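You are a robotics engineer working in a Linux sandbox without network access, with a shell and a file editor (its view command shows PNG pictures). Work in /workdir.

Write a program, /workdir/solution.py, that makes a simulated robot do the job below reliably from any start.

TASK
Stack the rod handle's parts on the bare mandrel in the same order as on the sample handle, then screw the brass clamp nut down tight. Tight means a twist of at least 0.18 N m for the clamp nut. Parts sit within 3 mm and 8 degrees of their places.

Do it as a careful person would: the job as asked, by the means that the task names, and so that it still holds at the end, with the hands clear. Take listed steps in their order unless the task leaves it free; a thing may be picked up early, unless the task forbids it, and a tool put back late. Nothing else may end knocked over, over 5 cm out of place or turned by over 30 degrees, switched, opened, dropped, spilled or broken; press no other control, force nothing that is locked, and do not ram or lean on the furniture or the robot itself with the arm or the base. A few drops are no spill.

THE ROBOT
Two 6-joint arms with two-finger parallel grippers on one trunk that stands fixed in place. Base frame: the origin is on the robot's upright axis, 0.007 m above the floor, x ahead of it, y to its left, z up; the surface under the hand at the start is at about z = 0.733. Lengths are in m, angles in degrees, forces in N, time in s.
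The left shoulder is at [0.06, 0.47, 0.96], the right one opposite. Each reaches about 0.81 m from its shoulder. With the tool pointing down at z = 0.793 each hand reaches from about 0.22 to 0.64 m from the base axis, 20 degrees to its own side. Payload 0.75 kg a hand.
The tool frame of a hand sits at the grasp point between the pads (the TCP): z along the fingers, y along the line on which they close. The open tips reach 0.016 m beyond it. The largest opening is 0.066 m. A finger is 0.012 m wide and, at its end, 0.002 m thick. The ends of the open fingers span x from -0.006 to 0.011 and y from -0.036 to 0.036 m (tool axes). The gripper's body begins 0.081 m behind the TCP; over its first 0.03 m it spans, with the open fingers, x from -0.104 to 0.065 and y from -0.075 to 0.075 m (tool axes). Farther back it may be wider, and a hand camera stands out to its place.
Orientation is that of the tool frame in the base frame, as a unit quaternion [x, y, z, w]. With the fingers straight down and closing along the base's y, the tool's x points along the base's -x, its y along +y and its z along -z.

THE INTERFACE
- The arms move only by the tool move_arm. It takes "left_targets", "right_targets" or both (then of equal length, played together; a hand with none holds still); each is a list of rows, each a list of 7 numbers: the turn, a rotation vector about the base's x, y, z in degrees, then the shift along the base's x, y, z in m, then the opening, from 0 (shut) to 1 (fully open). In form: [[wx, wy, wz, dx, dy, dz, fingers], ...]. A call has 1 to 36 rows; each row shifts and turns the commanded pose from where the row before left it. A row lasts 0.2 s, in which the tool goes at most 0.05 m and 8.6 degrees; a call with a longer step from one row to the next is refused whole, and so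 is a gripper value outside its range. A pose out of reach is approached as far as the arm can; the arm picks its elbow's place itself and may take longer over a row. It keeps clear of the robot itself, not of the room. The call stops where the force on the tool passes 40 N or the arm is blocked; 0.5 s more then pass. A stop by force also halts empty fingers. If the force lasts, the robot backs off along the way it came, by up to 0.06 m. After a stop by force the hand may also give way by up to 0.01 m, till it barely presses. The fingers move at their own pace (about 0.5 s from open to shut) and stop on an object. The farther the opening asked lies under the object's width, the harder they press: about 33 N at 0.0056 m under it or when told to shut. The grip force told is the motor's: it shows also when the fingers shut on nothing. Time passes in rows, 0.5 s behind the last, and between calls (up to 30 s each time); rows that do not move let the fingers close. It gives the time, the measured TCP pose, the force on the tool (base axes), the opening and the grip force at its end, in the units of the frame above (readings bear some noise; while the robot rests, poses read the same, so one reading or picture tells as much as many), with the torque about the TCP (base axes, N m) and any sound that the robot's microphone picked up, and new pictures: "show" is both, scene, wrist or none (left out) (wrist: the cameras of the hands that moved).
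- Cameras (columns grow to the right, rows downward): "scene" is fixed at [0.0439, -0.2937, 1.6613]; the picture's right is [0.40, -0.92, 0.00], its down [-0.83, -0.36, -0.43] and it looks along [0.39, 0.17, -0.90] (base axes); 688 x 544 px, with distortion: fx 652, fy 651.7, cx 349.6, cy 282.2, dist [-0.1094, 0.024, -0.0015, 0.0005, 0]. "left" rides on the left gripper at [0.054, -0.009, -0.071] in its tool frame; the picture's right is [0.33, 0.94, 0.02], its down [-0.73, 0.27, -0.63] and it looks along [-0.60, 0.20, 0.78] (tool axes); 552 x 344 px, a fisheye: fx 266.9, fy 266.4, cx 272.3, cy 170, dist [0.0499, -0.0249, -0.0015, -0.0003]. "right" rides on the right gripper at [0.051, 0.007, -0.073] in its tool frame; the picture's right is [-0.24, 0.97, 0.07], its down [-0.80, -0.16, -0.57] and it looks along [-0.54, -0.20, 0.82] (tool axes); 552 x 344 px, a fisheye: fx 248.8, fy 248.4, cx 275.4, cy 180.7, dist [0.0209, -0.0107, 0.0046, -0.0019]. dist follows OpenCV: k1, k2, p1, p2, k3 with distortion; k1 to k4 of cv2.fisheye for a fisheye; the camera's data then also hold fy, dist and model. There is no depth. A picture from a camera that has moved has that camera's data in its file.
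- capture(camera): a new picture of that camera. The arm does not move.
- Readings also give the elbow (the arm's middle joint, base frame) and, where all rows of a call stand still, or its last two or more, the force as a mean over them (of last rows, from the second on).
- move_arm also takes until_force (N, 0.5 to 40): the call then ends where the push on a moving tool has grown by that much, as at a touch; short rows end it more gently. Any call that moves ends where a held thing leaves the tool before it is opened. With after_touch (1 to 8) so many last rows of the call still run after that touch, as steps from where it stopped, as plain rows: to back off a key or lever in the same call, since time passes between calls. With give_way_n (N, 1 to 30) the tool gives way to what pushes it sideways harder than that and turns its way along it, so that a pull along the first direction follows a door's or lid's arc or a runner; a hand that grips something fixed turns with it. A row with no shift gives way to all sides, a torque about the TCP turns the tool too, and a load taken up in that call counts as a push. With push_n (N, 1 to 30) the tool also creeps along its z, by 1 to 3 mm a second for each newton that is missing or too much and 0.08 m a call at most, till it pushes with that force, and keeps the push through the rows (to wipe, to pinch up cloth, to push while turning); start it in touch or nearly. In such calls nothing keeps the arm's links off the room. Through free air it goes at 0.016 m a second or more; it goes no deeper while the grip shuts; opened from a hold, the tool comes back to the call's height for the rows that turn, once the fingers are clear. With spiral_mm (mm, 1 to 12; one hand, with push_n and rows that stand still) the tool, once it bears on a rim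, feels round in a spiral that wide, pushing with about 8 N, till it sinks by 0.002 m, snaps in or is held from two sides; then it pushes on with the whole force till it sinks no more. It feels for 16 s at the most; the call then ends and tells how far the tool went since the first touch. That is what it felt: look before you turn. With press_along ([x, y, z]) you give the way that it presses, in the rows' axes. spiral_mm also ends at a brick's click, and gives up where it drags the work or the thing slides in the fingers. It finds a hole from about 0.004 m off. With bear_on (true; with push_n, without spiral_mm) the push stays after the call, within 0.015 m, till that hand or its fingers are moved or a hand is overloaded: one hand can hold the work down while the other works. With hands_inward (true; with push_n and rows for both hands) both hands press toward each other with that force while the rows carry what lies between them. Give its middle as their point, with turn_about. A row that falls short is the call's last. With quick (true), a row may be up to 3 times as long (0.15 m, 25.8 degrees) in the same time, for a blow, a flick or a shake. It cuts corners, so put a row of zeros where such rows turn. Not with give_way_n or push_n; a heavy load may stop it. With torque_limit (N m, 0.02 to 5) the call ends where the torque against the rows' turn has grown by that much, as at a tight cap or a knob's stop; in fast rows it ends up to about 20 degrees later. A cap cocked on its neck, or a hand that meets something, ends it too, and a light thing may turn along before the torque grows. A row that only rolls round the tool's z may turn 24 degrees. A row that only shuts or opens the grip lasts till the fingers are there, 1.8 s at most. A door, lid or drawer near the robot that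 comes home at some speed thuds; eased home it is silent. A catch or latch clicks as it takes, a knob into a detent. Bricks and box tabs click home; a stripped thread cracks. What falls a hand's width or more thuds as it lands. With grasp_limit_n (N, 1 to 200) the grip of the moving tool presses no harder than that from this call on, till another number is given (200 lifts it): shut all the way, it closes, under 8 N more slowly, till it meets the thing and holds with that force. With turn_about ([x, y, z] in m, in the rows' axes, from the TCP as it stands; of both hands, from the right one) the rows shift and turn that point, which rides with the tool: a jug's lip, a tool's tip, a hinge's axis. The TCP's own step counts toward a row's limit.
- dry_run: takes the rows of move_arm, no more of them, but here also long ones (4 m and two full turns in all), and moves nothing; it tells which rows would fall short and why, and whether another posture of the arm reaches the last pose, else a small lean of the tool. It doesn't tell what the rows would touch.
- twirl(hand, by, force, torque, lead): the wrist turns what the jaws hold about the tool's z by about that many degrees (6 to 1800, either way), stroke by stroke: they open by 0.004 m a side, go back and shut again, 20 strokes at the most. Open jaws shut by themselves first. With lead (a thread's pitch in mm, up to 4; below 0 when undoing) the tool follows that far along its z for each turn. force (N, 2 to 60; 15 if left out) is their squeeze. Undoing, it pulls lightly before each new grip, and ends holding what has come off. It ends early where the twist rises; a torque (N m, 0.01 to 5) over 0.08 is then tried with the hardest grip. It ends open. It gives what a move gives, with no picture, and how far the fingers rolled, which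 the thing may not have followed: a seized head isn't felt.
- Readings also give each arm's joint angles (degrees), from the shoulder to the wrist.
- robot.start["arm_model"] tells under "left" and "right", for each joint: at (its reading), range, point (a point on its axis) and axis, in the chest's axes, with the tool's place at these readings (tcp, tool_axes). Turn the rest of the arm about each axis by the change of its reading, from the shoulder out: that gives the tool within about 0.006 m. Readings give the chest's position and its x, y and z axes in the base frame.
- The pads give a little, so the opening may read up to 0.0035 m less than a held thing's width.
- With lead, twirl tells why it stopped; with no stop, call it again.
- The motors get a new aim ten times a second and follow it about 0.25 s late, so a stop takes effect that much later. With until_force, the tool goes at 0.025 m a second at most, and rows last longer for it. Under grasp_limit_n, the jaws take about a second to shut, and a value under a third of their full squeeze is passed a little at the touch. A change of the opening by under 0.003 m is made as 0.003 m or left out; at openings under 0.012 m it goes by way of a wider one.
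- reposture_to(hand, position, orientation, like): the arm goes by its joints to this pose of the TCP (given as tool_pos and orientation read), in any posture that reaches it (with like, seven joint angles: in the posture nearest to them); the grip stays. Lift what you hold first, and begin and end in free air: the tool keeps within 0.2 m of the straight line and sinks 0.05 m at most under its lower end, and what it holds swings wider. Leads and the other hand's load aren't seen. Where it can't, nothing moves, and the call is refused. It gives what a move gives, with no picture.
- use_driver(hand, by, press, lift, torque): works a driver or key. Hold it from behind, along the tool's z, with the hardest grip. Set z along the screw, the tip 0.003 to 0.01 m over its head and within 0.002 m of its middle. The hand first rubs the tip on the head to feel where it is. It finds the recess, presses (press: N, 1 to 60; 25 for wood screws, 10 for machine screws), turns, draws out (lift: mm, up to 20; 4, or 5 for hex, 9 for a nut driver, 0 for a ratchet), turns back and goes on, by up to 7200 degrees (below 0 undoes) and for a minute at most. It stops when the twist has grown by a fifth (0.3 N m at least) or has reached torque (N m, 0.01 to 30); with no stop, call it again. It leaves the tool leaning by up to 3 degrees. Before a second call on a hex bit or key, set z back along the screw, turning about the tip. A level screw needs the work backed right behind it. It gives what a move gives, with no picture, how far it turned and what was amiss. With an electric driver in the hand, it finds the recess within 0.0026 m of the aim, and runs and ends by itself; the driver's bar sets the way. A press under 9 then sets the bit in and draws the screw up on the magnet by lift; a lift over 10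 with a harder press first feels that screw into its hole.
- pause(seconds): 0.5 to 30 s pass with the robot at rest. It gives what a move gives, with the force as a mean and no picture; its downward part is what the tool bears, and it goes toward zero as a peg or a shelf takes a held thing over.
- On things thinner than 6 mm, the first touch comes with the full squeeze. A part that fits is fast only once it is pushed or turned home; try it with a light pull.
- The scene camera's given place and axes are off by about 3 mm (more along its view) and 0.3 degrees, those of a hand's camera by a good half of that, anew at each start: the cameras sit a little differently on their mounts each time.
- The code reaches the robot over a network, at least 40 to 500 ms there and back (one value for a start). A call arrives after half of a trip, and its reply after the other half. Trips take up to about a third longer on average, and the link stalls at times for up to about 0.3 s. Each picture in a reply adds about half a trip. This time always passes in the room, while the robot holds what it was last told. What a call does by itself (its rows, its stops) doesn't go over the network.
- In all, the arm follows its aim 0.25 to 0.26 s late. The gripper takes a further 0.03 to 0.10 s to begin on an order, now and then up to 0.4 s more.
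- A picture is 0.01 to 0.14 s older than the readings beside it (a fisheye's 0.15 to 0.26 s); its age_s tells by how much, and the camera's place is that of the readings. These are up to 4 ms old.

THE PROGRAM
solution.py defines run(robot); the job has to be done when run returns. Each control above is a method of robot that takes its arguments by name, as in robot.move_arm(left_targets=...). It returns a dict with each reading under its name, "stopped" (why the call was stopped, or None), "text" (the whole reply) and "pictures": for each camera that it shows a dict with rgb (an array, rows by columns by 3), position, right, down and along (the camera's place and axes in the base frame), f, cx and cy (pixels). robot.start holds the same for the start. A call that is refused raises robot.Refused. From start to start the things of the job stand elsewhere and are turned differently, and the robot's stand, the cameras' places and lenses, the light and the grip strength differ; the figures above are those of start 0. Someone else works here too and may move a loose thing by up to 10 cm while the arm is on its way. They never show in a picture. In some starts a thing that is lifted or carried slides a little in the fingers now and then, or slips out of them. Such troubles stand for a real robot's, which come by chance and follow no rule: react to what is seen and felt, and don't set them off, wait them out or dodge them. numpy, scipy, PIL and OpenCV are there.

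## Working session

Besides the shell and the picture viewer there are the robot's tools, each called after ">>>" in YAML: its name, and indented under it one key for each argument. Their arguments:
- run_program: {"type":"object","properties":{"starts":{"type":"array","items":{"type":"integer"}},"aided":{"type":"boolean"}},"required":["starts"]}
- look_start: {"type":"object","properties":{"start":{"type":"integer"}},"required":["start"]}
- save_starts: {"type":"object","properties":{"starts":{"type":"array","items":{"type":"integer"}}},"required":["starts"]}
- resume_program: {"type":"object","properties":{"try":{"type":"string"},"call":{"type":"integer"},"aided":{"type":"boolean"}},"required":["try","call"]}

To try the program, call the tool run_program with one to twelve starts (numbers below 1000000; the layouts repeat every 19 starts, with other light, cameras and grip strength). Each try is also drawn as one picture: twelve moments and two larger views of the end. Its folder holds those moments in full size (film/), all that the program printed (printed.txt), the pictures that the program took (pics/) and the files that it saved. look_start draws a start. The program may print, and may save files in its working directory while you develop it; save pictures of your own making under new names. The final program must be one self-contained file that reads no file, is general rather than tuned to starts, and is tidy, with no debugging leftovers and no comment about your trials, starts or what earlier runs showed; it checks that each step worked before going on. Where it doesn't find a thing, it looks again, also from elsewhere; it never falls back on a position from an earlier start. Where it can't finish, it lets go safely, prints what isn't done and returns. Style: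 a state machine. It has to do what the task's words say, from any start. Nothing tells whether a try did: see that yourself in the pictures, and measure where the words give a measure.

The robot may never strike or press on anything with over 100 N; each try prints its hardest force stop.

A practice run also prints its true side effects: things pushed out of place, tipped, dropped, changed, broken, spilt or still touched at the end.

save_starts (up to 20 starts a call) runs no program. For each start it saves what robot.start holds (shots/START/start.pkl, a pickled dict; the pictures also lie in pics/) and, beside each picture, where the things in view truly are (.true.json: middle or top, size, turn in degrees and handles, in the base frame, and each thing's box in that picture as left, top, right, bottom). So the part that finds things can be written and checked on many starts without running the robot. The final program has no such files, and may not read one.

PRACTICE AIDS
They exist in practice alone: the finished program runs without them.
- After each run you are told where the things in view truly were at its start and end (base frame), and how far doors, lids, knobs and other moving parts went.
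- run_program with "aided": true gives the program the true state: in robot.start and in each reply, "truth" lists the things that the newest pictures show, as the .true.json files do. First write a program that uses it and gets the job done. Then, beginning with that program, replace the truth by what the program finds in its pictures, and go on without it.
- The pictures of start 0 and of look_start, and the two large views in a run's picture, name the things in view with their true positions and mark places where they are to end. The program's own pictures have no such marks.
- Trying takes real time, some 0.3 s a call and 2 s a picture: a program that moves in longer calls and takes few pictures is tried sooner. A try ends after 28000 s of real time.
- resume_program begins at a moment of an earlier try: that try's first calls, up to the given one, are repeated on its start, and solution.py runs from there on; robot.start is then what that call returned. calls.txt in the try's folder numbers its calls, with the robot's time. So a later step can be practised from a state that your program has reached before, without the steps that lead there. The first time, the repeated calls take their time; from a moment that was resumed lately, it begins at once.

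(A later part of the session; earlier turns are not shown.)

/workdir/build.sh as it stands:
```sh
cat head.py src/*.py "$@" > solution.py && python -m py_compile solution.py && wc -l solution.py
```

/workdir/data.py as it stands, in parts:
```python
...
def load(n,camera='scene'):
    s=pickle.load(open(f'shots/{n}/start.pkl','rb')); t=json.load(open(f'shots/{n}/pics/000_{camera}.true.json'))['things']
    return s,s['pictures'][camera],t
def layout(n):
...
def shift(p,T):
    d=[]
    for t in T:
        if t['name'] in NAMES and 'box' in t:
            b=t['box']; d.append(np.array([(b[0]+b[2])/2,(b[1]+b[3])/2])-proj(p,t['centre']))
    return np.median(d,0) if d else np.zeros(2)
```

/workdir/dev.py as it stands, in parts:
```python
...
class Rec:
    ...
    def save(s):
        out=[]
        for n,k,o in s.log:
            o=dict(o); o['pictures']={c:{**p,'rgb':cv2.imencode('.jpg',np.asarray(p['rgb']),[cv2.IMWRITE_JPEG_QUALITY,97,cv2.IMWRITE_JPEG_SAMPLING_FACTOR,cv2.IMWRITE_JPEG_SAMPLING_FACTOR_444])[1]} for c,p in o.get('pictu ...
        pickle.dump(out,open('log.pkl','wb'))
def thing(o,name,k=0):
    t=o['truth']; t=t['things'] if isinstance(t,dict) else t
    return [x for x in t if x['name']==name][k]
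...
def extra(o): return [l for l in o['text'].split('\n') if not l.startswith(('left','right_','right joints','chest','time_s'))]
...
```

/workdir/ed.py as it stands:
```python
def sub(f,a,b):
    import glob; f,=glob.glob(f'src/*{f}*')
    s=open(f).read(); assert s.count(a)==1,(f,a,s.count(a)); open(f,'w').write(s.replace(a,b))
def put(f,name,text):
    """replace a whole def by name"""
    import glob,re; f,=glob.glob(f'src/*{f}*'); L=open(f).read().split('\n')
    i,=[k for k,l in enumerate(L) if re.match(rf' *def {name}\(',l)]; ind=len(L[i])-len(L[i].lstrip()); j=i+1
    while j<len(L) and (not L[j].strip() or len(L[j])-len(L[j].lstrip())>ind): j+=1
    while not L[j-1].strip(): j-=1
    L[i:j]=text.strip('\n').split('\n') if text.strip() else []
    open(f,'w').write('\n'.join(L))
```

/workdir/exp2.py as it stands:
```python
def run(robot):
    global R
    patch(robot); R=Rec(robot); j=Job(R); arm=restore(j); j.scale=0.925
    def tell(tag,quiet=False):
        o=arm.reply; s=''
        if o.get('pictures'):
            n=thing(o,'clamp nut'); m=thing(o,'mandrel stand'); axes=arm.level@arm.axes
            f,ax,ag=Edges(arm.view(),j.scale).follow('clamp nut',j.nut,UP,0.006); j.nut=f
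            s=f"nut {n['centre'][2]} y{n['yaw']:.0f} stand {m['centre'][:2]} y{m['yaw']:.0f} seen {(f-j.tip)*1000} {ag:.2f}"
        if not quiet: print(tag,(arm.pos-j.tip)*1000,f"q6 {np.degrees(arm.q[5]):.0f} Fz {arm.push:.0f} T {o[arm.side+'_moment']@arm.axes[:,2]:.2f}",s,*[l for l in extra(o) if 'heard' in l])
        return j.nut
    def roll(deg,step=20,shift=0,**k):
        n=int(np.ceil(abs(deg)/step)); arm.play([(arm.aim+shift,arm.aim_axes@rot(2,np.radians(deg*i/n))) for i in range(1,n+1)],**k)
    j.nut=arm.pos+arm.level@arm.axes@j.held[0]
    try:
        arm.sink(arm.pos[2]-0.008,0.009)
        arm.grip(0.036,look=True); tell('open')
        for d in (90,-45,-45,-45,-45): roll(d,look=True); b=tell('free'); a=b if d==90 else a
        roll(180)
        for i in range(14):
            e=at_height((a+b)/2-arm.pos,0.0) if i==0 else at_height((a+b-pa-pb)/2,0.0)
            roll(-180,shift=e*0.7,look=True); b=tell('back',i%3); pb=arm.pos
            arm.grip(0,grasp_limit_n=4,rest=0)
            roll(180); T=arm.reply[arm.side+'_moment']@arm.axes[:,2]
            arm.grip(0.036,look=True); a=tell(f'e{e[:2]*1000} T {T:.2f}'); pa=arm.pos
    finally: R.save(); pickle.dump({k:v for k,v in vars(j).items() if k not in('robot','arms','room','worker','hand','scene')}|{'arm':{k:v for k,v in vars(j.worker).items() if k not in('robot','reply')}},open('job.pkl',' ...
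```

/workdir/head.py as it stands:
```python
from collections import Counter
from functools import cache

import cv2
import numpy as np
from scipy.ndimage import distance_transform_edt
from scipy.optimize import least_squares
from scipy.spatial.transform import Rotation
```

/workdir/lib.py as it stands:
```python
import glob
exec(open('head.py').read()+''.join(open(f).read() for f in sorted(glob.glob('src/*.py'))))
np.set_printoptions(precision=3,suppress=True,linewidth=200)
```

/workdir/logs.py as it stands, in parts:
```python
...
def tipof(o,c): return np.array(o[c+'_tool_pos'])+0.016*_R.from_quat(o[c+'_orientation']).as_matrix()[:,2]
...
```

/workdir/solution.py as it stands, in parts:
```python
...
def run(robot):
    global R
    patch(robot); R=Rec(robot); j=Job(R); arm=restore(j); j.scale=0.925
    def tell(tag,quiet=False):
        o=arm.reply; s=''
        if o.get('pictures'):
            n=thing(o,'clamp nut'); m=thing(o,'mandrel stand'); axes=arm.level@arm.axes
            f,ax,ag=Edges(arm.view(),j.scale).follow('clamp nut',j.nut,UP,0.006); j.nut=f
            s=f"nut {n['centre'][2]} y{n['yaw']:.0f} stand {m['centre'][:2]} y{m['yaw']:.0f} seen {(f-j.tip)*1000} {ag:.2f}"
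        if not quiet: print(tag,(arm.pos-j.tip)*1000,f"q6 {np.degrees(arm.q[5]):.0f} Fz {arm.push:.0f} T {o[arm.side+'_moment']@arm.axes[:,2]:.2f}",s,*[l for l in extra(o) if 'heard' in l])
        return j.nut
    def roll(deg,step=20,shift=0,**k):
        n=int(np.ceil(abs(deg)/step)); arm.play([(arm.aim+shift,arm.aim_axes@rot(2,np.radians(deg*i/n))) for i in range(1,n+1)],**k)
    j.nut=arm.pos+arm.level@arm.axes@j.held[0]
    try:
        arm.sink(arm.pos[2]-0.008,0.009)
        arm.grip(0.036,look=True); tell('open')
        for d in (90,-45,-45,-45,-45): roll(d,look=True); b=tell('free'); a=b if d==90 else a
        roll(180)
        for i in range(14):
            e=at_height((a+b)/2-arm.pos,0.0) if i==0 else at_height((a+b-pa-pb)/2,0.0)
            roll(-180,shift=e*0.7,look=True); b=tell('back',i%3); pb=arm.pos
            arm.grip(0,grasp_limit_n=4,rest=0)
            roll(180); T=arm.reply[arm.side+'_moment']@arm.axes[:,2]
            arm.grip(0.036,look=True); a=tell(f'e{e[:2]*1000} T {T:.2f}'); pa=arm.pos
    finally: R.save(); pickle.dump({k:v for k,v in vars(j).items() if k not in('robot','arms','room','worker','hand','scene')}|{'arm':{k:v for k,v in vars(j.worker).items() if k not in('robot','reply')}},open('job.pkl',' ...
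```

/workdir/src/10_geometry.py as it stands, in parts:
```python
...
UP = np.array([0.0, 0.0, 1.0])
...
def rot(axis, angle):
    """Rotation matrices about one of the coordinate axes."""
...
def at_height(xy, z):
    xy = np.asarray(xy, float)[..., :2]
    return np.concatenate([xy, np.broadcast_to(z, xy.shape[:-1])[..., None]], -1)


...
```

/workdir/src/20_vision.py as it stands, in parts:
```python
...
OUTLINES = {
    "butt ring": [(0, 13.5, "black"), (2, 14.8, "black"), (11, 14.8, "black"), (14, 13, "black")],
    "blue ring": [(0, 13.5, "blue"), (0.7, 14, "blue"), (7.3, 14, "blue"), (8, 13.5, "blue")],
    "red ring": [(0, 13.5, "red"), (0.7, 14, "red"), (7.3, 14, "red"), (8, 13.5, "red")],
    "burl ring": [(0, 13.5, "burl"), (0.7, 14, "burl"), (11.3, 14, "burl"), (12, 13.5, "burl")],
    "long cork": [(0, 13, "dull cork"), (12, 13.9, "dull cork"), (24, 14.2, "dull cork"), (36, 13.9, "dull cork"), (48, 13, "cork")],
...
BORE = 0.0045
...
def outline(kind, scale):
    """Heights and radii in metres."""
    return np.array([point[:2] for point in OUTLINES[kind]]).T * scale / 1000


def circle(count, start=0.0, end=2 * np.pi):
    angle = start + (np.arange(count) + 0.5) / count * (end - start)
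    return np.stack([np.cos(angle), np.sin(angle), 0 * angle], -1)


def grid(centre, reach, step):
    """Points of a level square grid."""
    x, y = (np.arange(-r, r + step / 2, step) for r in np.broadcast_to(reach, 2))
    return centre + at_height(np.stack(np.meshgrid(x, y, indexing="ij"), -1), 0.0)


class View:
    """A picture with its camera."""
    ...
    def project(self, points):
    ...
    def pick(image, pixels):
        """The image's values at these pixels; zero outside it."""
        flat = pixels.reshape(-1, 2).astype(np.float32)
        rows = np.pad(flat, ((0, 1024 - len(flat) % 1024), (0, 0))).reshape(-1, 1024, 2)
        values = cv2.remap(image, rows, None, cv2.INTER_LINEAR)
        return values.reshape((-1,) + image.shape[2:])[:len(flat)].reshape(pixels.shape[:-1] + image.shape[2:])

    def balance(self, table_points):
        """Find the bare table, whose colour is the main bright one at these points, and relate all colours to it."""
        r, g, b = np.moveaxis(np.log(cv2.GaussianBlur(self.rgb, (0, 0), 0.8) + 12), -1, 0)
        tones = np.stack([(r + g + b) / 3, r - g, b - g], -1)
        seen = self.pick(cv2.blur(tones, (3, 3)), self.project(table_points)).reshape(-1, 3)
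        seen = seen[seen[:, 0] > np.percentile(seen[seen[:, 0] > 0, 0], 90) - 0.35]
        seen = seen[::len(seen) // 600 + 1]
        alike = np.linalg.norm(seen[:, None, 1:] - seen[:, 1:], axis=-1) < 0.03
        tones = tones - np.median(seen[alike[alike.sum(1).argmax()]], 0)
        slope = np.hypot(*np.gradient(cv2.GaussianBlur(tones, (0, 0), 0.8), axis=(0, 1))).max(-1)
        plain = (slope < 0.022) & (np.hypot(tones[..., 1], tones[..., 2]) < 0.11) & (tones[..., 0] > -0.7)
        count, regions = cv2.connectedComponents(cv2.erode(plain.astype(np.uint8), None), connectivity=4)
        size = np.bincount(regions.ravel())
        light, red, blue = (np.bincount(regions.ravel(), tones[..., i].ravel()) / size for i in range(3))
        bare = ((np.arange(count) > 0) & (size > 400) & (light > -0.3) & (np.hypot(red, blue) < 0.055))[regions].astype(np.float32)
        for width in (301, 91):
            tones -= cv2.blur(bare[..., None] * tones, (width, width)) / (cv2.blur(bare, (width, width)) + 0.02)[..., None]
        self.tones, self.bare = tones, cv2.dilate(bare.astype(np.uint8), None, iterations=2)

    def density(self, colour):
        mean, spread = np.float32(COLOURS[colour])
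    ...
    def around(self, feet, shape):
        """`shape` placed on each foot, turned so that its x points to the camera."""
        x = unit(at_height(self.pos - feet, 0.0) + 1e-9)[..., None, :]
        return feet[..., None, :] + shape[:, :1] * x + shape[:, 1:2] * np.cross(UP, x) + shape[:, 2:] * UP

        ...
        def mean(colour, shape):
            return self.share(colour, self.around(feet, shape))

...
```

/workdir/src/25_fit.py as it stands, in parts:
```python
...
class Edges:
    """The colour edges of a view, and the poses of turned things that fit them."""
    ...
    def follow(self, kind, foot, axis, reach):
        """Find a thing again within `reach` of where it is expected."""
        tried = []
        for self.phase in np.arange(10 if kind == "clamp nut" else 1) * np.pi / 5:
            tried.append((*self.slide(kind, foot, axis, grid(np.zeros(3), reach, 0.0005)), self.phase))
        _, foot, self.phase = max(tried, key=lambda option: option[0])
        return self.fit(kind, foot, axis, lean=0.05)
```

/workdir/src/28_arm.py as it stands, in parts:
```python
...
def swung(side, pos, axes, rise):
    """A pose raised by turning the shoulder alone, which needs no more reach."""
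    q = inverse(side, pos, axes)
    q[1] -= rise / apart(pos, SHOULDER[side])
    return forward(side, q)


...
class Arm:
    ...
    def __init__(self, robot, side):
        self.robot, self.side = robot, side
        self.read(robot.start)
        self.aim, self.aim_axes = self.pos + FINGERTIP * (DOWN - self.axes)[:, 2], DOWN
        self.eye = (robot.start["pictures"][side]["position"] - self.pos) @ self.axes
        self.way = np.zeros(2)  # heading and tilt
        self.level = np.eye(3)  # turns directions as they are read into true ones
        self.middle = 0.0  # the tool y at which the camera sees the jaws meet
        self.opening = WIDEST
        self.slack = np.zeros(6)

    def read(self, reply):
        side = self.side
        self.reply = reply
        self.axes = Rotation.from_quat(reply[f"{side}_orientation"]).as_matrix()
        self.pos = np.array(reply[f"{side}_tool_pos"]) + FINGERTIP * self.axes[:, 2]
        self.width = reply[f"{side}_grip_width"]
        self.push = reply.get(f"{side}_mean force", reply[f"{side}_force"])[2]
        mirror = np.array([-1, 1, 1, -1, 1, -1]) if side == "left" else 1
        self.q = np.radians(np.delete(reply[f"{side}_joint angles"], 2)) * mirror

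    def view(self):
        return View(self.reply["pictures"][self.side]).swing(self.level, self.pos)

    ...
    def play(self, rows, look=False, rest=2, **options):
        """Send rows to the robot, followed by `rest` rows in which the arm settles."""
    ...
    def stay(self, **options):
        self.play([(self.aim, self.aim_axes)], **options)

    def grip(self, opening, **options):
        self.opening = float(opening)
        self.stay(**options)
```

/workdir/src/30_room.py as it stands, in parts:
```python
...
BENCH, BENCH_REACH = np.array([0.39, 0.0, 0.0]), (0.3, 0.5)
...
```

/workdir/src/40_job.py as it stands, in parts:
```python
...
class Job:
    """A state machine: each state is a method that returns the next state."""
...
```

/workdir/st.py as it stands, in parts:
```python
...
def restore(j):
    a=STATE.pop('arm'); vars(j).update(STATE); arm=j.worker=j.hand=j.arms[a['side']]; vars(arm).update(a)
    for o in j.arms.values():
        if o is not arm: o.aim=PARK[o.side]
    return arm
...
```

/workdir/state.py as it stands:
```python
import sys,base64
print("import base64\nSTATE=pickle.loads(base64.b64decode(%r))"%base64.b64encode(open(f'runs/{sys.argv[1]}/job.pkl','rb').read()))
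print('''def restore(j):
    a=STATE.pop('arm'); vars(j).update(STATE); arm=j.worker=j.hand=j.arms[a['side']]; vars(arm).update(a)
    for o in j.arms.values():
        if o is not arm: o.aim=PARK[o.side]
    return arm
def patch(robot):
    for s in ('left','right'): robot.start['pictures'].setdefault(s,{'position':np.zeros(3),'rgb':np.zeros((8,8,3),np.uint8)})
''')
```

>>> resume_program:
  try: "021_start4"
  call: 870
  aided: true

```text
start 4: the program ran to its end; ended at 1610 s after 67 calls; force stops 0; side effects: none; picture: runs/023_start4/film.png
truly, at the start (base frame, m): mandrel stand middle [0.321, 0.133, 0.849], turned -163.0 degrees; butt ring middle [0.367, -0.038, 0.743], turned 4.0 degrees; trim ring middle [0.244, 0.255, 0.74], turned 103.0 degrees; long cork grip middle [0.437, 0.059, 0.759], turned 63.0 degrees; burl ring middle [0.31, -0.035, 0.742], turned -64.0 degrees; trim ring middle [0.334, -0.11, 0.74], turned -47.0 degrees; rod reel seat middle [0.306, 0.031, 0.764], turned -164.0 degrees; trim ring middle [0.38, 0.271, 0.74], turned -34.0 degrees; short cork grip middle [0.339, 0.219, 0.748], turned -36.0 degrees; burl ring middle [0.454, 0.146, 0.742], turned 162.0 degrees; winding check middle [0.379, -0.113, 0.741], turned 34.0 degrees; clamp nut middle [0.372, 0.021, 0.743], turned 152.0 degrees; lid middle [0.521, 0.168, 0.946], turned -21.0 degrees; sample rod handle middle [0.456, 0.266, 0.85], turned -87.0 degrees; water bottle middle [0.521, 0.168, 0.843], turned -21.0 degrees; spooler plug middle [0.559, 0.256, 0.798], turned -85.0 degrees
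truly, at the end (base frame, m): mandrel stand middle [0.326, 0.137, 0.849], turned -174.0 degrees; butt ring middle [0.327, 0.137, 0.763], turned -175.0 degrees; trim ring middle [0.327, 0.137, 0.774], turned -129.0 degrees; long cork grip middle [0.326, 0.137, 0.8], turned 49.0 degrees; burl ring middle [0.326, 0.137, 0.827], turned -79.0 degrees; trim ring middle [0.326, 0.137, 0.837], turned 1.0 degrees; rod reel seat middle [0.326, 0.137, 0.868], turned -138.0 degrees; trim ring middle [0.326, 0.137, 0.9], turned -51.0 degrees; short cork grip middle [0.326, 0.137, 0.916], turned 79.0 degrees; burl ring middle [0.326, 0.137, 0.933], turned 173.0 degrees; winding check middle [0.326, 0.137, 0.943], turned -15.0 degrees; clamp nut middle [0.326, 0.137, 0.955], turned -37.0 degrees; lid middle [0.521, 0.168, 0.946], turned -22.0 degrees; water bottle middle [0.521, 0.168, 0.843], turned -22.0 degrees; sample rod handle middle [0.456, 0.266, 0.85], turned -87.0 degrees; spooler plug middle [0.559, 0.256, 0.798], turned -85.0 degrees
 [0.321, 0.132] y-163 seen [ 0.1  2.3 -5.3] 0.96
free [-3.3  5.8 -6.4] q6 -87 Fz -1 T -0.03 nut 0.962 y22 stand [0.321, 0.132] y-163 seen [-0.8  3.9 -5.3] 0.93
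back [-3.4  5.4 -6.2] q6 -88 Fz -1 T -0.02 nut 0.962 y22 stand [0.321, 0.132] y-163 seen [-0.9  3.9 -5.3] 0.91
e[-0.6 -1. ] T -0.04 [-3.3  2.6 -7.8] q6 92 Fz 0 T 0.00 nut 0.961 y-155 stand [0.321, 0.132] y-163 seen [-4.5  0.9 -5.3] 0.88
e[ 0.7 -1.6] T -0.04 [-2.9  1.5 -7.6] q6 93 Fz 1 T 0.03 nut 0.961 y29 stand [0.321, 0.132] y-164 seen [-4.5  0.9 -6. ] 0.89
e[ 0.4 -0.4] T -0.02 [-2.4  0.5 -7.7] q6 92 Fz 1 T -0.01 nut 0.96 y-140 stand [0.321, 0.133] y-164 seen [-4.3  1.  -6.7] 0.88
back [-2.8  3.6 -7.7] q6 -88 Fz -2 T 0.00 nut 0.96 y-140 stand [0.321, 0.133] y-164 seen [-0.5  4.3 -6.7] 0.94
e[-0.3  0.5] T -0.08 [-3.5  1.1 -9.6] q6 92 Fz 1 T -0.01 nut 0.96 y63 stand [0.321, 0.133] y-164 seen [-4.3  1.3 -7.1] 0.87
e[0.8 0.4] T -0.06 [-2.4  1.2 -9.6] q6 92 Fz 1 T -0.01 nut 0.959 y-105 stand [0.321, 0.133] y-165 seen [-4.   1.7 -7.7] 0.90
e[0.2 0.3] T -0.07 [-2.6  1.9 -9.9] q6 93 Fz 1 T -0.01 nut 0.959 y92 stand [0.321, 0.133] y-165 seen [-3.9  1.8 -8.1] 0.88
back [-2.   4.7 -7.6] q6 -88 Fz -2 T 0.02 nut 0.959 y92 stand [0.321, 0.133] y-165 seen [-0.2  5.2 -8.5] 0.96
e[0.3 0.4] T -0.01 [ -0.8   2.3 -10.3] q6 93 Fz 1 T -0.03 nut 0.958 y-76 stand [0.322, 0.134] y-165 seen [-3.7  1.9 -8.7] 0.92
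e[-0.6  0.1] T -0.09 [ -1.9   1.8 -10.2] q6 92 Fz 2 T -0.03 nut 0.958 y117 stand [0.322, 0.134] y-165 seen [-3.7  2.  -9.5] 0.88
e[0.5 0.5] T -0.05 [-2.1  2.2 -9.7] q6 93 Fz 2 T 0.02 nut 0.957 y-55 stand [0.322, 0.134] y-166 seen [ -3.6   2.  -10.1] 0.87
back [-1.8  4.7 -7.8] q6 -87 Fz -2 T 0.01 nut 0.957 y-55 stand [0.322, 0.134] y-166 seen [  0.2   5.6 -10.4] 0.93
e[0.3 0.1] T -0.03 [-1.6  1.6 -9.7] q6 92 Fz 2 T -0.00 nut 0.957 y142 stand [0.322, 0.134] y-166 seen [ -3.4   2.6 -10.3] 0.94
e[0.1 0.9] T -0.04 [ -2.3   3.1 -11.2] q6 92 Fz -1 T 0.02 nut 0.956 y-19 stand [0.322, 0.134] y-167 seen [ -3.    2.6 -10.9] 0.94
e[ 0.9 -0. ] T -0.04 [ -0.8   3.1 -10.2] q6 93 Fz 1 T -0.01 nut 0.956 y167 stand [0.322, 0.134] y-167 seen [ -3.1   2.5 -11.6] 0.89
back [-1.4  5.4 -8.1] q6 -87 Fz -1 T 0.07 nut 0.956 y167 stand [0.322, 0.134] y-167 seen [  0.7   6.  -12.1] 0.90
e[-0.5 -0.2] T -0.05 [ -1.6   3.1 -10.6] q6 92 Fz 0 T -0.01 nut 0.955 y5 stand [0.322, 0.134] y-167 seen [ -3.4   2.9 -12. ] 0.89
e[0.2 0.2] T -0.05 [  0.4   4.7 -10.5] q6 93 Fz -0 T -0.03 nut 0.955 y-37 stand [0.326, 0.137] y-174 seen [  1.2   5.2 -12.4] 0.84
```

```bash
cd /workdir && tail -3 runs/023_start4/calls.txt | cut -c1-150; head -7 runs/023_start4/printed.txt; cp exp2.py exp2a.py; python state.py 023_start4 > st.py; python - <<'E'
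s=open('exp2.py').read(); a=s.index("    j.nut=arm.pos+arm.level"); b=s.index("    finally")
s=s[:a]+'''    try:
        roll(-100,shift=np.array([0.002,0.001,0]),look=True); tell('back')
        arm.grip(0,grasp_limit_n=60,look=True); tell('grip')
        for i in range(10):
            roll(3,look=True); tell(f"{arm.width*1000:.1f} {arm.reply[arm.side+'_joint angles'][-1]}")
        arm.grip(0.036,look=True); tell('open')
'''+s[b:]
open('exp2.py','w').write(s)
E
sh build.sh dev.py st.py exp2.py
```

```text
935 1605.1 s move_arm
936 1608.0 s move_arm
937 1609.5 s move_arm
open [-2.3  3.2 -7.2] q6 2 Fz 3 T -0.00 nut 0.962 y22 stand [0.321, 0.132] y-163 seen [-0.8  0.4 -5.4] 0.90
free [-2.5  2.8 -8.4] q6 92 Fz 1 T -0.02 nut 0.962 y22 stand [0.321, 0.132] y-163 seen [-4.4  0.7 -5. ] 0.90
free [-1.5  4.  -8.9] q6 48 Fz 1 T -0.03 nut 0.962 y22 stand [0.321, 0.132] y-163 seen [-2.8 -0.4 -5.1] 0.86
free [-2.4  4.6 -9. ] q6 2 Fz -1 T 0.00 nut 0.962 y22 stand [0.321, 0.132] y-163 seen [-0.8  0.4 -5.2] 0.91
free [-2.7  5.6 -7.7] q6 -42 Fz -2 T -0.00 nut 0.962 y22 stand [0.321, 0.132] y-163 seen [ 0.1  2.3 -5.3] 0.96
free [-3.3  5.8 -6.4] q6 -87 Fz -1 T -0.03 nut 0.962 y22 stand [0.321, 0.132] y-163 seen [-0.8  3.9 -5.3] 0.93
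back [-3.4  5.4 -6.2] q6 -88 Fz -1 T -0.02 nut 0.962 y22 stand [0.321, 0.132] y-163 seen [-0.9  3.9 -5.3] 0.91
1194 solution.py
```

>>> resume_program:
  try: "023_start4"
  call: 937
  aided: true

```text
start 4: the program crashed; ended at 1610 s after 1 calls; force stops 0; side effects: none; picture: runs/024_start4/film.png
truly, at the start (base frame, m): mandrel stand middle [0.321, 0.133, 0.849], turned -163.0 degrees; butt ring middle [0.367, -0.038, 0.743], turned 4.0 degrees; trim ring middle [0.244, 0.255, 0.74], turned 103.0 degrees; long cork grip middle [0.437, 0.059, 0.759], turned 63.0 degrees; burl ring middle [0.31, -0.035, 0.742], turned -64.0 degrees; trim ring middle [0.334, -0.11, 0.74], turned -47.0 degrees; rod reel seat middle [0.306, 0.031, 0.764], turned -164.0 degrees; trim ring middle [0.38, 0.271, 0.74], turned -34.0 degrees; short cork grip middle [0.339, 0.219, 0.748], turned -36.0 degrees; burl ring middle [0.454, 0.146, 0.742], turned 162.0 degrees; winding check middle [0.379, -0.113, 0.741], turned 34.0 degrees; clamp nut middle [0.372, 0.021, 0.743], turned 152.0 degrees; lid middle [0.521, 0.168, 0.946], turned -21.0 degrees; sample rod handle middle [0.456, 0.266, 0.85], turned -87.0 degrees; water bottle middle [0.521, 0.168, 0.843], turned -21.0 degrees; spooler plug middle [0.559, 0.256, 0.798], turned -85.0 degrees
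truly, at the end (base frame, m): mandrel stand middle [0.326, 0.137, 0.849], turned -174.0 degrees; butt ring middle [0.327, 0.137, 0.763], turned -175.0 degrees; trim ring middle [0.327, 0.137, 0.774], turned -129.0 degrees; long cork grip middle [0.326, 0.137, 0.8], turned 49.0 degrees; burl ring middle [0.326, 0.137, 0.827], turned -79.0 degrees; trim ring middle [0.326, 0.137, 0.837], turned 1.0 degrees; rod reel seat middle [0.326, 0.137, 0.868], turned -138.0 degrees; trim ring middle [0.326, 0.137, 0.9], turned -51.0 degrees; short cork grip middle [0.326, 0.137, 0.916], turned 79.0 degrees; burl ring middle [0.326, 0.137, 0.933], turned 173.0 degrees; winding check middle [0.326, 0.137, 0.943], turned -15.0 degrees; clamp nut middle [0.326, 0.137, 0.955], turned -37.0 degrees; lid middle [0.521, 0.168, 0.946], turned -22.0 degrees; water bottle middle [0.521, 0.168, 0.843], turned -22.0 degrees; sample rod handle middle [0.456, 0.266, 0.85], turned -87.0 degrees; spooler plug middle [0.559, 0.256, 0.798], turned -85.0 degrees
Traceback (most recent call last):
  File "solution.py", line 1189, in run
    roll(-100,shift=np.array([0.002,0.001,0]),look=True); tell('back')
    ~~~~^^^^^^^^^^^^^^^^^^^^^^^^^^^^^^^^^^^^^^^^^^^^^^^^
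  File "solution.py", line 1187, in roll
    n=int(np.ceil(abs(deg)/step)); arm.play([(arm.aim+shift,arm.aim_axes@rot(2,np.radians(deg*i/n))) for i in range(1,n+1)],**k)
                                   ~~~~~~~~^^^^^^^^^^^^^^^^^^^^^^^^^^^^^^^^^^^^^^^^^^^^^^^^^^^^^^^^^^^^^^^^^^^^^^^^^^^^^^^^^^^^^
  File "solution.py", line 598, in play
    self.read(self.robot.move_arm(**{f"{self.side}_targets": targets}, **shown, **options))
              ~~~~~~~~~~~~~~~~~~~^^^^^^^^^^^^^^^^^^^^^^^^^^^^^^^^^^^^^^^^^^^^^^^^^^^^^^^^^
  File "solution.py", line 1147, in f
    o=getattr(s.r,name)(**k); s.log.append((name,k,o)); s.last=o; return o
Refused: row 1 steps farther than a row can; nothing moved
```

```bash
cd /workdir && sed -i 's/for i in range(1,n+1)\],\*\*k)/for i in range(0 if np.any(shift) else 1,n+1)],**k)/' exp2.py && sh build.sh dev.py st.py exp2.py
```

```text
1194 solution.py
```

>>> resume_program:
  try: "023_start4"
  call: 937
  aided: true

```text
start 4: the program ran to its end; ended at 1631 s after 13 calls; force stops 0; side effects: none; picture: runs/025_start4/film.png
truly, at the start (base frame, m): mandrel stand middle [0.321, 0.133, 0.849], turned -163.0 degrees; butt ring middle [0.367, -0.038, 0.743], turned 4.0 degrees; trim ring middle [0.244, 0.255, 0.74], turned 103.0 degrees; long cork grip middle [0.437, 0.059, 0.759], turned 63.0 degrees; burl ring middle [0.31, -0.035, 0.742], turned -64.0 degrees; trim ring middle [0.334, -0.11, 0.74], turned -47.0 degrees; rod reel seat middle [0.306, 0.031, 0.764], turned -164.0 degrees; trim ring middle [0.38, 0.271, 0.74], turned -34.0 degrees; short cork grip middle [0.339, 0.219, 0.748], turned -36.0 degrees; burl ring middle [0.454, 0.146, 0.742], turned 162.0 degrees; winding check middle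 [0.379, -0.113, 0.741], turned 34.0 degrees; clamp nut middle [0.372, 0.021, 0.743], turned 152.0 degrees; lid middle [0.521, 0.168, 0.946], turned -21.0 degrees; sample rod handle middle [0.456, 0.266, 0.85], turned -87.0 degrees; water bottle middle [0.521, 0.168, 0.843], turned -21.0 degrees; spooler plug middle [0.559, 0.256, 0.798], turned -85.0 degrees
truly, at the end (base frame, m): mandrel stand middle [0.326, 0.135, 0.849], turned 176.0 degrees; butt ring middle [0.326, 0.135, 0.763], turned 175.0 degrees; trim ring middle [0.326, 0.135, 0.774], turned -139.0 degrees; long cork grip middle [0.326, 0.135, 0.8], turned 39.0 degrees; burl ring middle [0.326, 0.135, 0.827], turned -90.0 degrees; trim ring middle [0.326, 0.135, 0.837], turned -9.0 degrees; rod reel seat middle [0.326, 0.135, 0.868], turned -148.0 degrees; trim ring middle [0.326, 0.135, 0.9], turned -61.0 degrees; short cork grip middle [0.326, 0.135, 0.916], turned 69.0 degrees; burl ring middle [0.326, 0.135, 0.933], turned 162.0 degrees; winding check middle [0.326, 0.135, 0.943], turned -25.0 degrees; clamp nut middle [0.326, 0.135, 0.955], turned -59.0 degrees; lid middle [0.521, 0.168, 0.946], turned -22.0 degrees; water bottle middle [0.521, 0.168, 0.843], turned -22.0 degrees; sample rod handle middle [0.456, 0.266, 0.85], turned -87.0 degrees; spooler plug middle [0.559, 0.256, 0.798], turned -85.0 degrees
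back [ 1.4  6.4 -9.5] q6 -7 Fz -2 T 0.01 nut 0.955 y-37 stand [0.326, 0.137] y-174 seen [  5.1   5.5 -12.7] 0.85
grip [ 1.8  6.6 -9.4] q6 -7 Fz -0 T 0.00 nut 0.955 y-36 stand [0.326, 0.136] y-174 seen [  4.2   4.4 -12.5] 0.84
25.6 4.8 [ 2.8  6.3 -9.2] q6 -5 Fz 0 T -0.04 nut 0.955 y-39 stand [0.327, 0.136] y-177 seen [  5.3   4.  -12.2] 0.84
25.6 1.9 [ 2.7  5.2 -9.8] q6 -2 Fz 0 T -0.18 nut 0.955 y-42 stand [0.327, 0.135] y-179 seen [  5.1   2.7 -12.6] 0.84
25.6 -1.0 [ 2.5  5.3 -9.7] q6 1 Fz 0 T -0.10 nut 0.955 y-44 stand [0.326, 0.135] y-180 seen [  4.9   2.7 -12.6] 0.81
25.6 -4.0 [ 2.1  5.8 -9.4] q6 4 Fz -0 T -0.13 nut 0.955 y-47 stand [0.326, 0.135] y179 seen [  4.2   2.8 -12.8] 0.81
25.4 -6.8 [ 2.4  5.5 -9.5] q6 7 Fz 2 T -0.16 nut 0.955 y-48 stand [0.326, 0.135] y179 seen [  3.9   2.7 -12.8] 0.78
25.4 -9.8 [ 2.4  5.5 -9.5] q6 10 Fz 0 T -0.21 nut 0.955 y-50 stand [0.326, 0.135] y178 seen [  4.    2.9 -12.9] 0.82
25.4 -12.5 [ 2.5  5.3 -9.5] q6 12 Fz 0 T -0.25 nut 0.955 y-53 stand [0.326, 0.135] y177 seen [  4.    2.6 -12.7] 0.81
25.4 -15.7 [ 2.5  5.1 -9.6] q6 16 Fz 0 T -0.24 nut 0.955 y-55 stand [0.326, 0.135] y176 seen [  4.3   2.7 -12.9] 0.86
25.4 -18.5 [ 2.6  4.9 -9.7] q6 18 Fz 4 T -0.27 nut 0.955 y-57 stand [0.326, 0.135] y176 seen [  4.    2.6 -13.1] 0.87
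25.4 -21.4 [ 2.7  4.9 -9.7] q6 21 Fz 4 T -0.29 nut 0.955 y-59 stand [0.326, 0.135] y176 seen [  3.6   2.7 -12.7] 0.73
open [ 2.3  4.9 -9.7] q6 23 Fz 1 T -0.05 nut 0.955 y-59 stand [0.326, 0.135] y176 seen [  3.8   3.1 -12.6] 0.83
```

```bash
cd /workdir && python - <<'E'
from ed import *
put('arm','sink','''
    def press(self, level, strain=0.03, step=0.002):
        """Feel the way straight down to `level`. Returns whether something stopped the hand."""
        lowest, free, lost = self.pos[2], min(self.push, 5), 0.0
        while self.pos[2] > level:
            self.play([swung(self.side, self.aim, self.aim_axes, -step) if lost else (self.aim - step * UP, self.aim_axes)], rest=1)
            lost = lost + step if self.pos[2] > lowest - 0.001 else 0.0
            if lost >= strain or self.push > max(free, 3) + (4 if lost else 8):
                return True
            if not lost:
                lowest, free = self.pos[2], min(self.push, free + 1)
        return False

    def shrug(self, rise, **options):
        self.play([swung(self.side, self.aim, self.aim_axes, rise)], **options)

    def sink(self, level, strain=0.03):
        """Like `press`, but ease off from what stops the hand, and take a picture."""
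        stopped = self.press(level, strain)
        self.shrug(0.007 * stopped, look=True)
        return stopped

    def roll(self, to, step=20, **options):
        """Turn the last joint alone, to `to` degrees from where the rolling began."""
        count = int(np.ceil(abs(to - self.rolled) / step + 1e-9))
        angles, self.rolled = np.radians(np.linspace(0, to - self.rolled, count + 1)[1:]), to
        self.play([(self.aim, self.aim_axes @ rot(2, angle)) for angle in angles], **options)
''')
sub('arm','''        self.slack = np.zeros(6)

''','''        self.slack = np.zeros(6)
        self.rolled = 0.0

''')
sub('arm','''        mirror = np''','''        self.twist = -self.axes[:, 2] @ reply[f"{side}_moment"]
        mirror = np''')
E
python state.py 021_start4 > st.py; cat > exp2.py <<'E'
def run(robot):
    global R
    patch(robot); R=Rec(robot); j=Job(R); arm=restore(j); j.scale=0.925
    def tell(tag,quiet=False):
        o=arm.reply; s=''
        if o.get('pictures'):
            n=thing(o,'clamp nut'); m=thing(o,'mandrel stand'); axes=arm.level@arm.axes
            f,ax,ag=Edges(arm.view(),j.scale).follow('clamp nut',j.nut,UP,0.006); j.nut=f
            s=f"nut {n['centre'][2]} y{n['yaw']:.0f} stand {m['centre'][:2]} y{m['yaw']:.0f} seen {(f-j.tip)[2]*1000:.1f}"
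        if not quiet: print(tag,(arm.pos-j.tip)*1000,f"q6 {np.degrees(arm.q[5]):.0f} Fz {arm.push:.0f} T {arm.twist:.2f}",s,*[l for l in extra(o) if 'heard' in l])
        return j.nut
    j.nut=arm.pos+arm.level@arm.axes@j.held[0]
    try:
        arm.sink(arm.pos[2]-0.008,0.009)
        arm.grip(0.036); arm.roll(90,look=True); a=tell('',1)-arm.pos
        for i in range(16):
            arm.roll(-90,look=True); b=tell('back',1)-arm.pos
            e=at_height((a+b)/2,0.0); arm.play([(arm.aim+0.7*e,arm.aim_axes)],rest=0)
            arm.grip(0,grasp_limit_n=7,rest=0)
            try: arm.roll(90,9,torque_limit=0.07)
            except Halted as h: print(h,extra(arm.reply)); break
            T=arm.twist
            arm.grip(0.036,look=True); a=tell(f'e{e[:2]*1000} T {T:.2f}',i%3)-arm.pos
        tell('stop'); arm.stay(look=True); tell('stay'); arm.grip(0.036,look=True); tell('open')
        arm.rolled=np.degrees(arm.q[5]); arm.roll(-20,look=True); tell('back')
        arm.grip(0,grasp_limit_n=60,look=True); tell('grip'); arm.press(arm.pos[2]-0.005); arm.stay(look=True); tell('press')
        for i in range(12):
            arm.roll(arm.rolled+3,look=True); tell('')
        arm.shrug(0.007); arm.grip(0.036,look=True); tell('open')
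    finally: R.save()
E
sh build.sh dev.py st.py exp2.py
```

```text
1219 solution.py
```

>>> resume_program:
  try: "021_start4"
  call: 870
  aided: true

```text
start 4: the program ran to its end; ended at 1686 s after 92 calls; force stops 0; side effects: none; picture: runs/026_start4/film.png
truly, at the start (base frame, m): mandrel stand middle [0.321, 0.133, 0.849], turned -163.0 degrees; butt ring middle [0.367, -0.038, 0.743], turned 4.0 degrees; trim ring middle [0.244, 0.255, 0.74], turned 103.0 degrees; long cork grip middle [0.437, 0.059, 0.759], turned 63.0 degrees; burl ring middle [0.31, -0.035, 0.742], turned -64.0 degrees; trim ring middle [0.334, -0.11, 0.74], turned -47.0 degrees; rod reel seat middle [0.306, 0.031, 0.764], turned -164.0 degrees; trim ring middle [0.38, 0.271, 0.74], turned -34.0 degrees; short cork grip middle [0.339, 0.219, 0.748], turned -36.0 degrees; burl ring middle [0.454, 0.146, 0.742], turned 162.0 degrees; winding check middle [0.379, -0.113, 0.741], turned 34.0 degrees; clamp nut middle [0.372, 0.021, 0.743], turned 152.0 degrees; lid middle [0.521, 0.168, 0.946], turned -21.0 degrees; sample rod handle middle [0.456, 0.266, 0.85], turned -87.0 degrees; water bottle middle [0.521, 0.168, 0.843], turned -21.0 degrees; spooler plug middle [0.559, 0.256, 0.798], turned -85.0 degrees
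truly, at the end (base frame, m): mandrel stand middle [0.327, 0.132, 0.849], turned -178.0 degrees; butt ring middle [0.327, 0.132, 0.763], turned -179.0 degrees; trim ring middle [0.327, 0.132, 0.774], turned -132.0 degrees; long cork grip middle [0.327, 0.132, 0.8], turned 45.0 degrees; burl ring middle [0.327, 0.132, 0.827], turned -83.0 degrees; trim ring middle [0.327, 0.132, 0.837], turned -2.0 degrees; rod reel seat middle [0.327, 0.132, 0.868], turned -140.0 degrees; trim ring middle [0.327, 0.132, 0.9], turned -54.0 degrees; short cork grip middle [0.327, 0.132, 0.916], turned 75.0 degrees; burl ring middle [0.327, 0.132, 0.933], turned 169.0 degrees; winding check middle [0.327, 0.132, 0.943], turned -15.0 degrees; clamp nut middle [0.327, 0.132, 0.955], turned -54.0 degrees; lid middle [0.521, 0.168, 0.946], turned -22.0 degrees; water bottle middle [0.521, 0.168, 0.843], turned -22.0 degrees; sample rod handle middle [0.456, 0.266, 0.85], turned -87.0 degrees; spooler plug middle [0.559, 0.256, 0.798], turned -85.0 degrees
e[ 0.1 -1.9] T 0.04 [-2.3  2.1 -7.4] q6 93 Fz 2 T -0.03 nut 0.961 y-155 stand [0.321, 0.132] y-163 seen -5.6
e[0.8 0.2] T 0.07 [-2.5  2.  -7.3] q6 93 Fz 0 T 0.03 nut 0.96 y28 stand [0.321, 0.133] y-164 seen -7.4
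e[-0.2  0.4] T 0.05 [-2.   3.2 -7.7] q6 93 Fz -2 T 0.03 nut 0.958 y-155 stand [0.322, 0.133] y-166 seen -9.1
e[ 0.8 -0.2] T 0.01 [-0.4  3.6 -7.7] q6 94 Fz -3 T 0.01 nut 0.956 y23 stand [0.324, 0.134] y-167 seen -11.0
stopped in row 8 (left hand): the torque grew by the amount asked; the commanded pose is now the measured one ['stopped in row 8 (left hand): the torque grew by the amount asked; the commanded pose is now the measured one']
stop [  1.8   3.  -10.3] q6 -24 Fz 1 T -0.06 
stay [  1.8   3.  -10.3] q6 -24 Fz 1 T -0.06 nut 0.955 y-35 stand [0.327, 0.132] y-175 seen -12.6
open [  2.4   2.7 -10.4] q6 -25 Fz 1 T 0.03 nut 0.955 y-35 stand [0.327, 0.132] y-175 seen -12.8
back [  2.4   2.7 -10.4] q6 -20 Fz -0 T -0.02 nut 0.955 y-35 stand [0.327, 0.132] y-175 seen -12.7
grip [  2.4   2.8 -10.4] q6 -20 Fz -0 T 0.05 nut 0.955 y-36 stand [0.327, 0.132] y-175 seen -12.6
press [  2.9   2.6 -10.6] q6 -20 Fz 11 T 0.01 nut 0.955 y-36 stand [0.327, 0.132] y-175 seen -12.5
 [  2.9   2.7 -10.6] q6 -18 Fz 1 T 0.13 nut 0.955 y-38 stand [0.327, 0.132] y-176 seen -13.1
 [  3.    2.9 -10.6] q6 -15 Fz 1 T 0.19 nut 0.955 y-41 stand [0.327, 0.132] y-176 seen -12.7
 [  3.2   2.9 -10.6] q6 -12 Fz 1 T 0.23 nut 0.955 y-44 stand [0.327, 0.132] y-176 seen -12.7
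 [  3.1   3.  -10.6] q6 -9 Fz 0 T 0.26 nut 0.955 y-46 stand [0.327, 0.132] y-176 seen -12.9
 [  3.2   3.1 -10.5] q6 -6 Fz 1 T 0.28 nut 0.955 y-49 stand [0.327, 0.132] y-176 seen -12.8
 [  3.3   3.1 -10.4] q6 -3 Fz 1 T 0.30 nut 0.955 y-51 stand [0.327, 0.132] y-176 seen -12.5
 [  3.2   3.1 -10.4] q6 0 Fz 0 T 0.28 nut 0.955 y-51 stand [0.327, 0.132] y-176 seen -12.6
 [  3.3   3.1 -10.4] q6 3 Fz 1 T 0.23 nut 0.955 y-52 stand [0.327, 0.132] y-176 seen -12.5
 [  3.3   3.2 -10.4] q6 7 Fz 0 T 0.19 nut 0.955 y-52 stand [0.327, 0.132] y-176 seen -12.5
 [  3.2   3.1 -10.5] q6 10 Fz 3 T 0.15 nut 0.955 y-53 stand [0.327, 0.132] y-177 seen -12.7
 [  3.2   3.1 -10.5] q6 13 Fz 1 T 0.24 nut 0.955 y-53 stand [0.327, 0.132] y-177 seen -12.5
 [  3.2   3.1 -10.5] q6 16 Fz 0 T 0.34 nut 0.955 y-53 stand [0.327, 0.132] y-177 seen -12.4
open [  2.6   3.  -10.3] q6 17 Fz 1 T 0.00 nut 0.955 y-54 stand [0.327, 0.132] y-178 seen -12.5
```

```bash
cd /workdir && python - <<'E'
from ed import *
sub('vision','''        self.tones, self.bare = tones, cv2.dilate(bare.astype(np.uint8), None, iterations=2)
''','''        self.tones, self.bare = tones, cv2.dilate(bare.astype(np.uint8), None, iterations=2)
        self.grey = np.median(tones[(tones[..., 0] < -0.45) & (g > 3.5)], 0) * np.float32([0, 1, 1])
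''')
E
cat > t6.py <<'E'
from lib import *; from data import *; from logs import *; import re
D={}
def add(v,tag,k,f,s,ax=UP,sh=0):
    z,r=outline(k,s); col=[p[2] for p in OUTLINES[k]]
    top=f+z[-1]*ax+circle(16)*(BORE+r[-1])/2
    def m(P):
        u=v.project(P)+sh
        return np.median(v.pick(v.tones,u),0)-v.grey if (u>2).all() else None
    D.setdefault((k,'top',tag),[]).append(m(top))
    for i in range(len(z)-1):
        if z[i+1]-z[i]>(0.005 if tag=='hand' else 0.0115) : D.setdefault((k,col[i],tag),[]).append(m(v.around(f+ax*(z[i]+z[i+1])/2,circle(6,-1,1)*(r[i]+r[i+1])/2)))
KIND={'butt ring':'butt ring','long cork grip':'long cork','short cork grip':'short cork','burl ring':'burl ring','rod reel seat':'reel seat','winding check':'winding check','clamp nut':'clamp nut','mandrel stand':'stand','water bottle':'bottle','sample rod handle':'wood'}
OUTLINES['wood']=[(0,50,'wood'),(2,50,'wood'),(4,50,'wood')]
for n in range(39):
    s,p,T=load(n); v=View(p); v.balance(grid(BENCH+0.738*UP,(0.15,0.25),0.01)); sh=shift(p,T); sc=[t for t in layout(n) if t['name']=='mandrel stand'][0]['size'][2]/0.242
    D.setdefault(('grey','','scene'),[]).append(v.grey)
    for t in T:
        if 'foot_top_z' not in t: continue
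        f=at_height(t['centre'],t['foot_top_z'][0]); k=KIND.get(t['name'])
        if t['name']=='trim ring': k='blue ring' if v.pick(v.tones,v.project(f+circle(8)*0.009+0.007*UP)+sh)[:,1].mean()<0 else 'red ring'
        if k: add(v,'scene',k,f+0.016*UP*(k=='wood'),1 if k=='bottle' else sc,sh=sh)
import sys
for name in sys.argv[1:]:
    L=pickle.load(open(f'runs/{name}/log.pkl','rb')); sc=[t for t in layout(int(name.split('start')[1])) if t['name']=='mandrel stand'][0]['size'][2]/0.242
    for l in open(f'runs/{name}/notes.txt'):
        m=re.match(r'\d+ (\w+ \w+) (left|right) ',l)
        if m: k=m[1]
        m=re.match(r'(\d+) +part \[(.*?)\]',l)
        if m:
            o=L[int(m[1])][2]; c,p=list(o['pictures'].items())[0]; p=dict(p); p['rgb']=cv2.imdecode(p['rgb'],1)
            d=np.array(m[2].split(),float)/1000
            if d[2]>-0.015: continue
            v=View(p); f=tipof(o,c)+d; v.balance(grid(f,0.08,0.004)); f,ax,ag=Edges(v,sc).follow(k,f,UP,0.012)
            if ag>0.6: add(v,'hand',k,f,sc,ax); D.setdefault(('grey','','hand'),[]).append(v.grey)
np.set_printoptions(precision=2,floatmode='fixed',sign=' ')
for k in sorted(D):
    d=np.array([x for x in D[k] if x is not None]); 
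    if len(d): m=np.median(d,0); print(*k,len(d),m,(np.percentile(d,88,0)-np.percentile(d,12,0))/2.35)
E
python t6.py 021_start4 021_start2 021_start1 020_start8 020_start1 020_start0
```

```text
blue ring blue hand 28 [-0.87 -0.48  0.52] [ 0.35  0.20  0.10]
blue ring top hand 29 [-0.53 -0.71  0.66] [ 0.33  0.17  0.16]
blue ring top scene 78 [-0.65 -0.64  0.64] [ 0.22  0.15  0.11]
bottle top scene 37 [-0.00  0.07 -0.74] [ 0.10  0.06  0.16]
bottle yellow scene 37 [-0.47  0.21 -0.89] [ 0.15  0.04  0.13]
burl ring burl hand 8 [-0.76  0.18 -0.10] [ 0.10  0.03  0.03]
burl ring top hand 8 [-0.59  0.26 -0.17] [ 0.04  0.03  0.03]
burl ring top scene 78 [-0.65  0.22 -0.14] [ 0.10  0.02  0.04]
butt ring black hand 19 [-1.19  0.02 -0.03] [ 0.26  0.02  0.03]
butt ring top hand 19 [-1.09 -0.01  0.04] [ 0.18  0.02  0.02]
butt ring top scene 39 [-1.06  0.00  0.01] [ 0.14  0.01  0.02]
clamp nut brass hand 4 [-0.46  0.18 -0.52] [ 0.13  0.02  0.02]
clamp nut top hand 4 [-0.13  0.19 -0.90] [ 0.20  0.01  0.05]
clamp nut top scene 39 [-0.56  0.22 -0.81] [ 0.31  0.04  0.15]
grey  hand 88 [ 0.00 -0.03  0.08] [-0.00  0.03  0.04]
grey  scene 39 [ 0.00 -0.03  0.11] [ 0.00  0.03  0.04]
long cork dull cork hand 40 [-0.45  0.19 -0.32] [ 0.35  0.05  0.09]
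long cork dull cork scene 56 [-0.49  0.19 -0.36] [ 0.15  0.03  0.07]
long cork top hand 10 [ 0.09  0.18 -0.28] [ 0.05  0.02  0.05]
long cork top scene 39 [ 0.08  0.17 -0.31] [ 0.09  0.02  0.03]
red ring red hand 8 [-0.75  0.87 -0.02] [ 0.18  0.23  0.08]
red ring top hand 8 [-0.74  1.44  0.08] [ 0.24  0.15  0.17]
red ring top scene 39 [-0.88  1.23  0.01] [ 0.27  0.11  0.20]
reel seat black hand 4 [-0.92  0.01 -0.06] [ 0.58  0.01  0.02]
reel seat black scene 39 [-0.77  0.02 -0.06] [ 0.27  0.01  0.02]
reel seat silver hand 3 [-0.11  0.02 -0.06] [ 0.15  0.00  0.02]
reel seat top hand 3 [-0.83 -0.03  0.06] [ 0.07  0.02  0.03]
reel seat top scene 39 [-1.00  0.00 -0.00] [ 0.14  0.01  0.02]
short cork dull cork hand 13 [ 0.03  0.17 -0.34] [ 0.12  0.01  0.02]
short cork top hand 4 [ 0.10  0.19 -0.39] [ 0.01  0.00  0.00]
short cork top scene 39 [ 0.01  0.16 -0.30] [ 0.10  0.03  0.04]
stand slate scene 39 [-0.83  0.02 -0.07] [ 0.27  0.02  0.04]
stand top scene 39 [-0.40 -0.05  0.06] [ 0.09  0.01  0.02]
winding check silver hand 2 [-0.27  0.00  0.01] [ 0.07  0.01  0.00]
winding check top hand 2 [ 0.40 -0.00  0.00] [ 0.02  0.01  0.02]
winding check top scene 39 [-0.12 -0.00 -0.02] [ 0.20  0.01  0.02]
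wood top scene 37 [-0.46  0.19 -0.22] [ 0.10  0.03  0.05]
```

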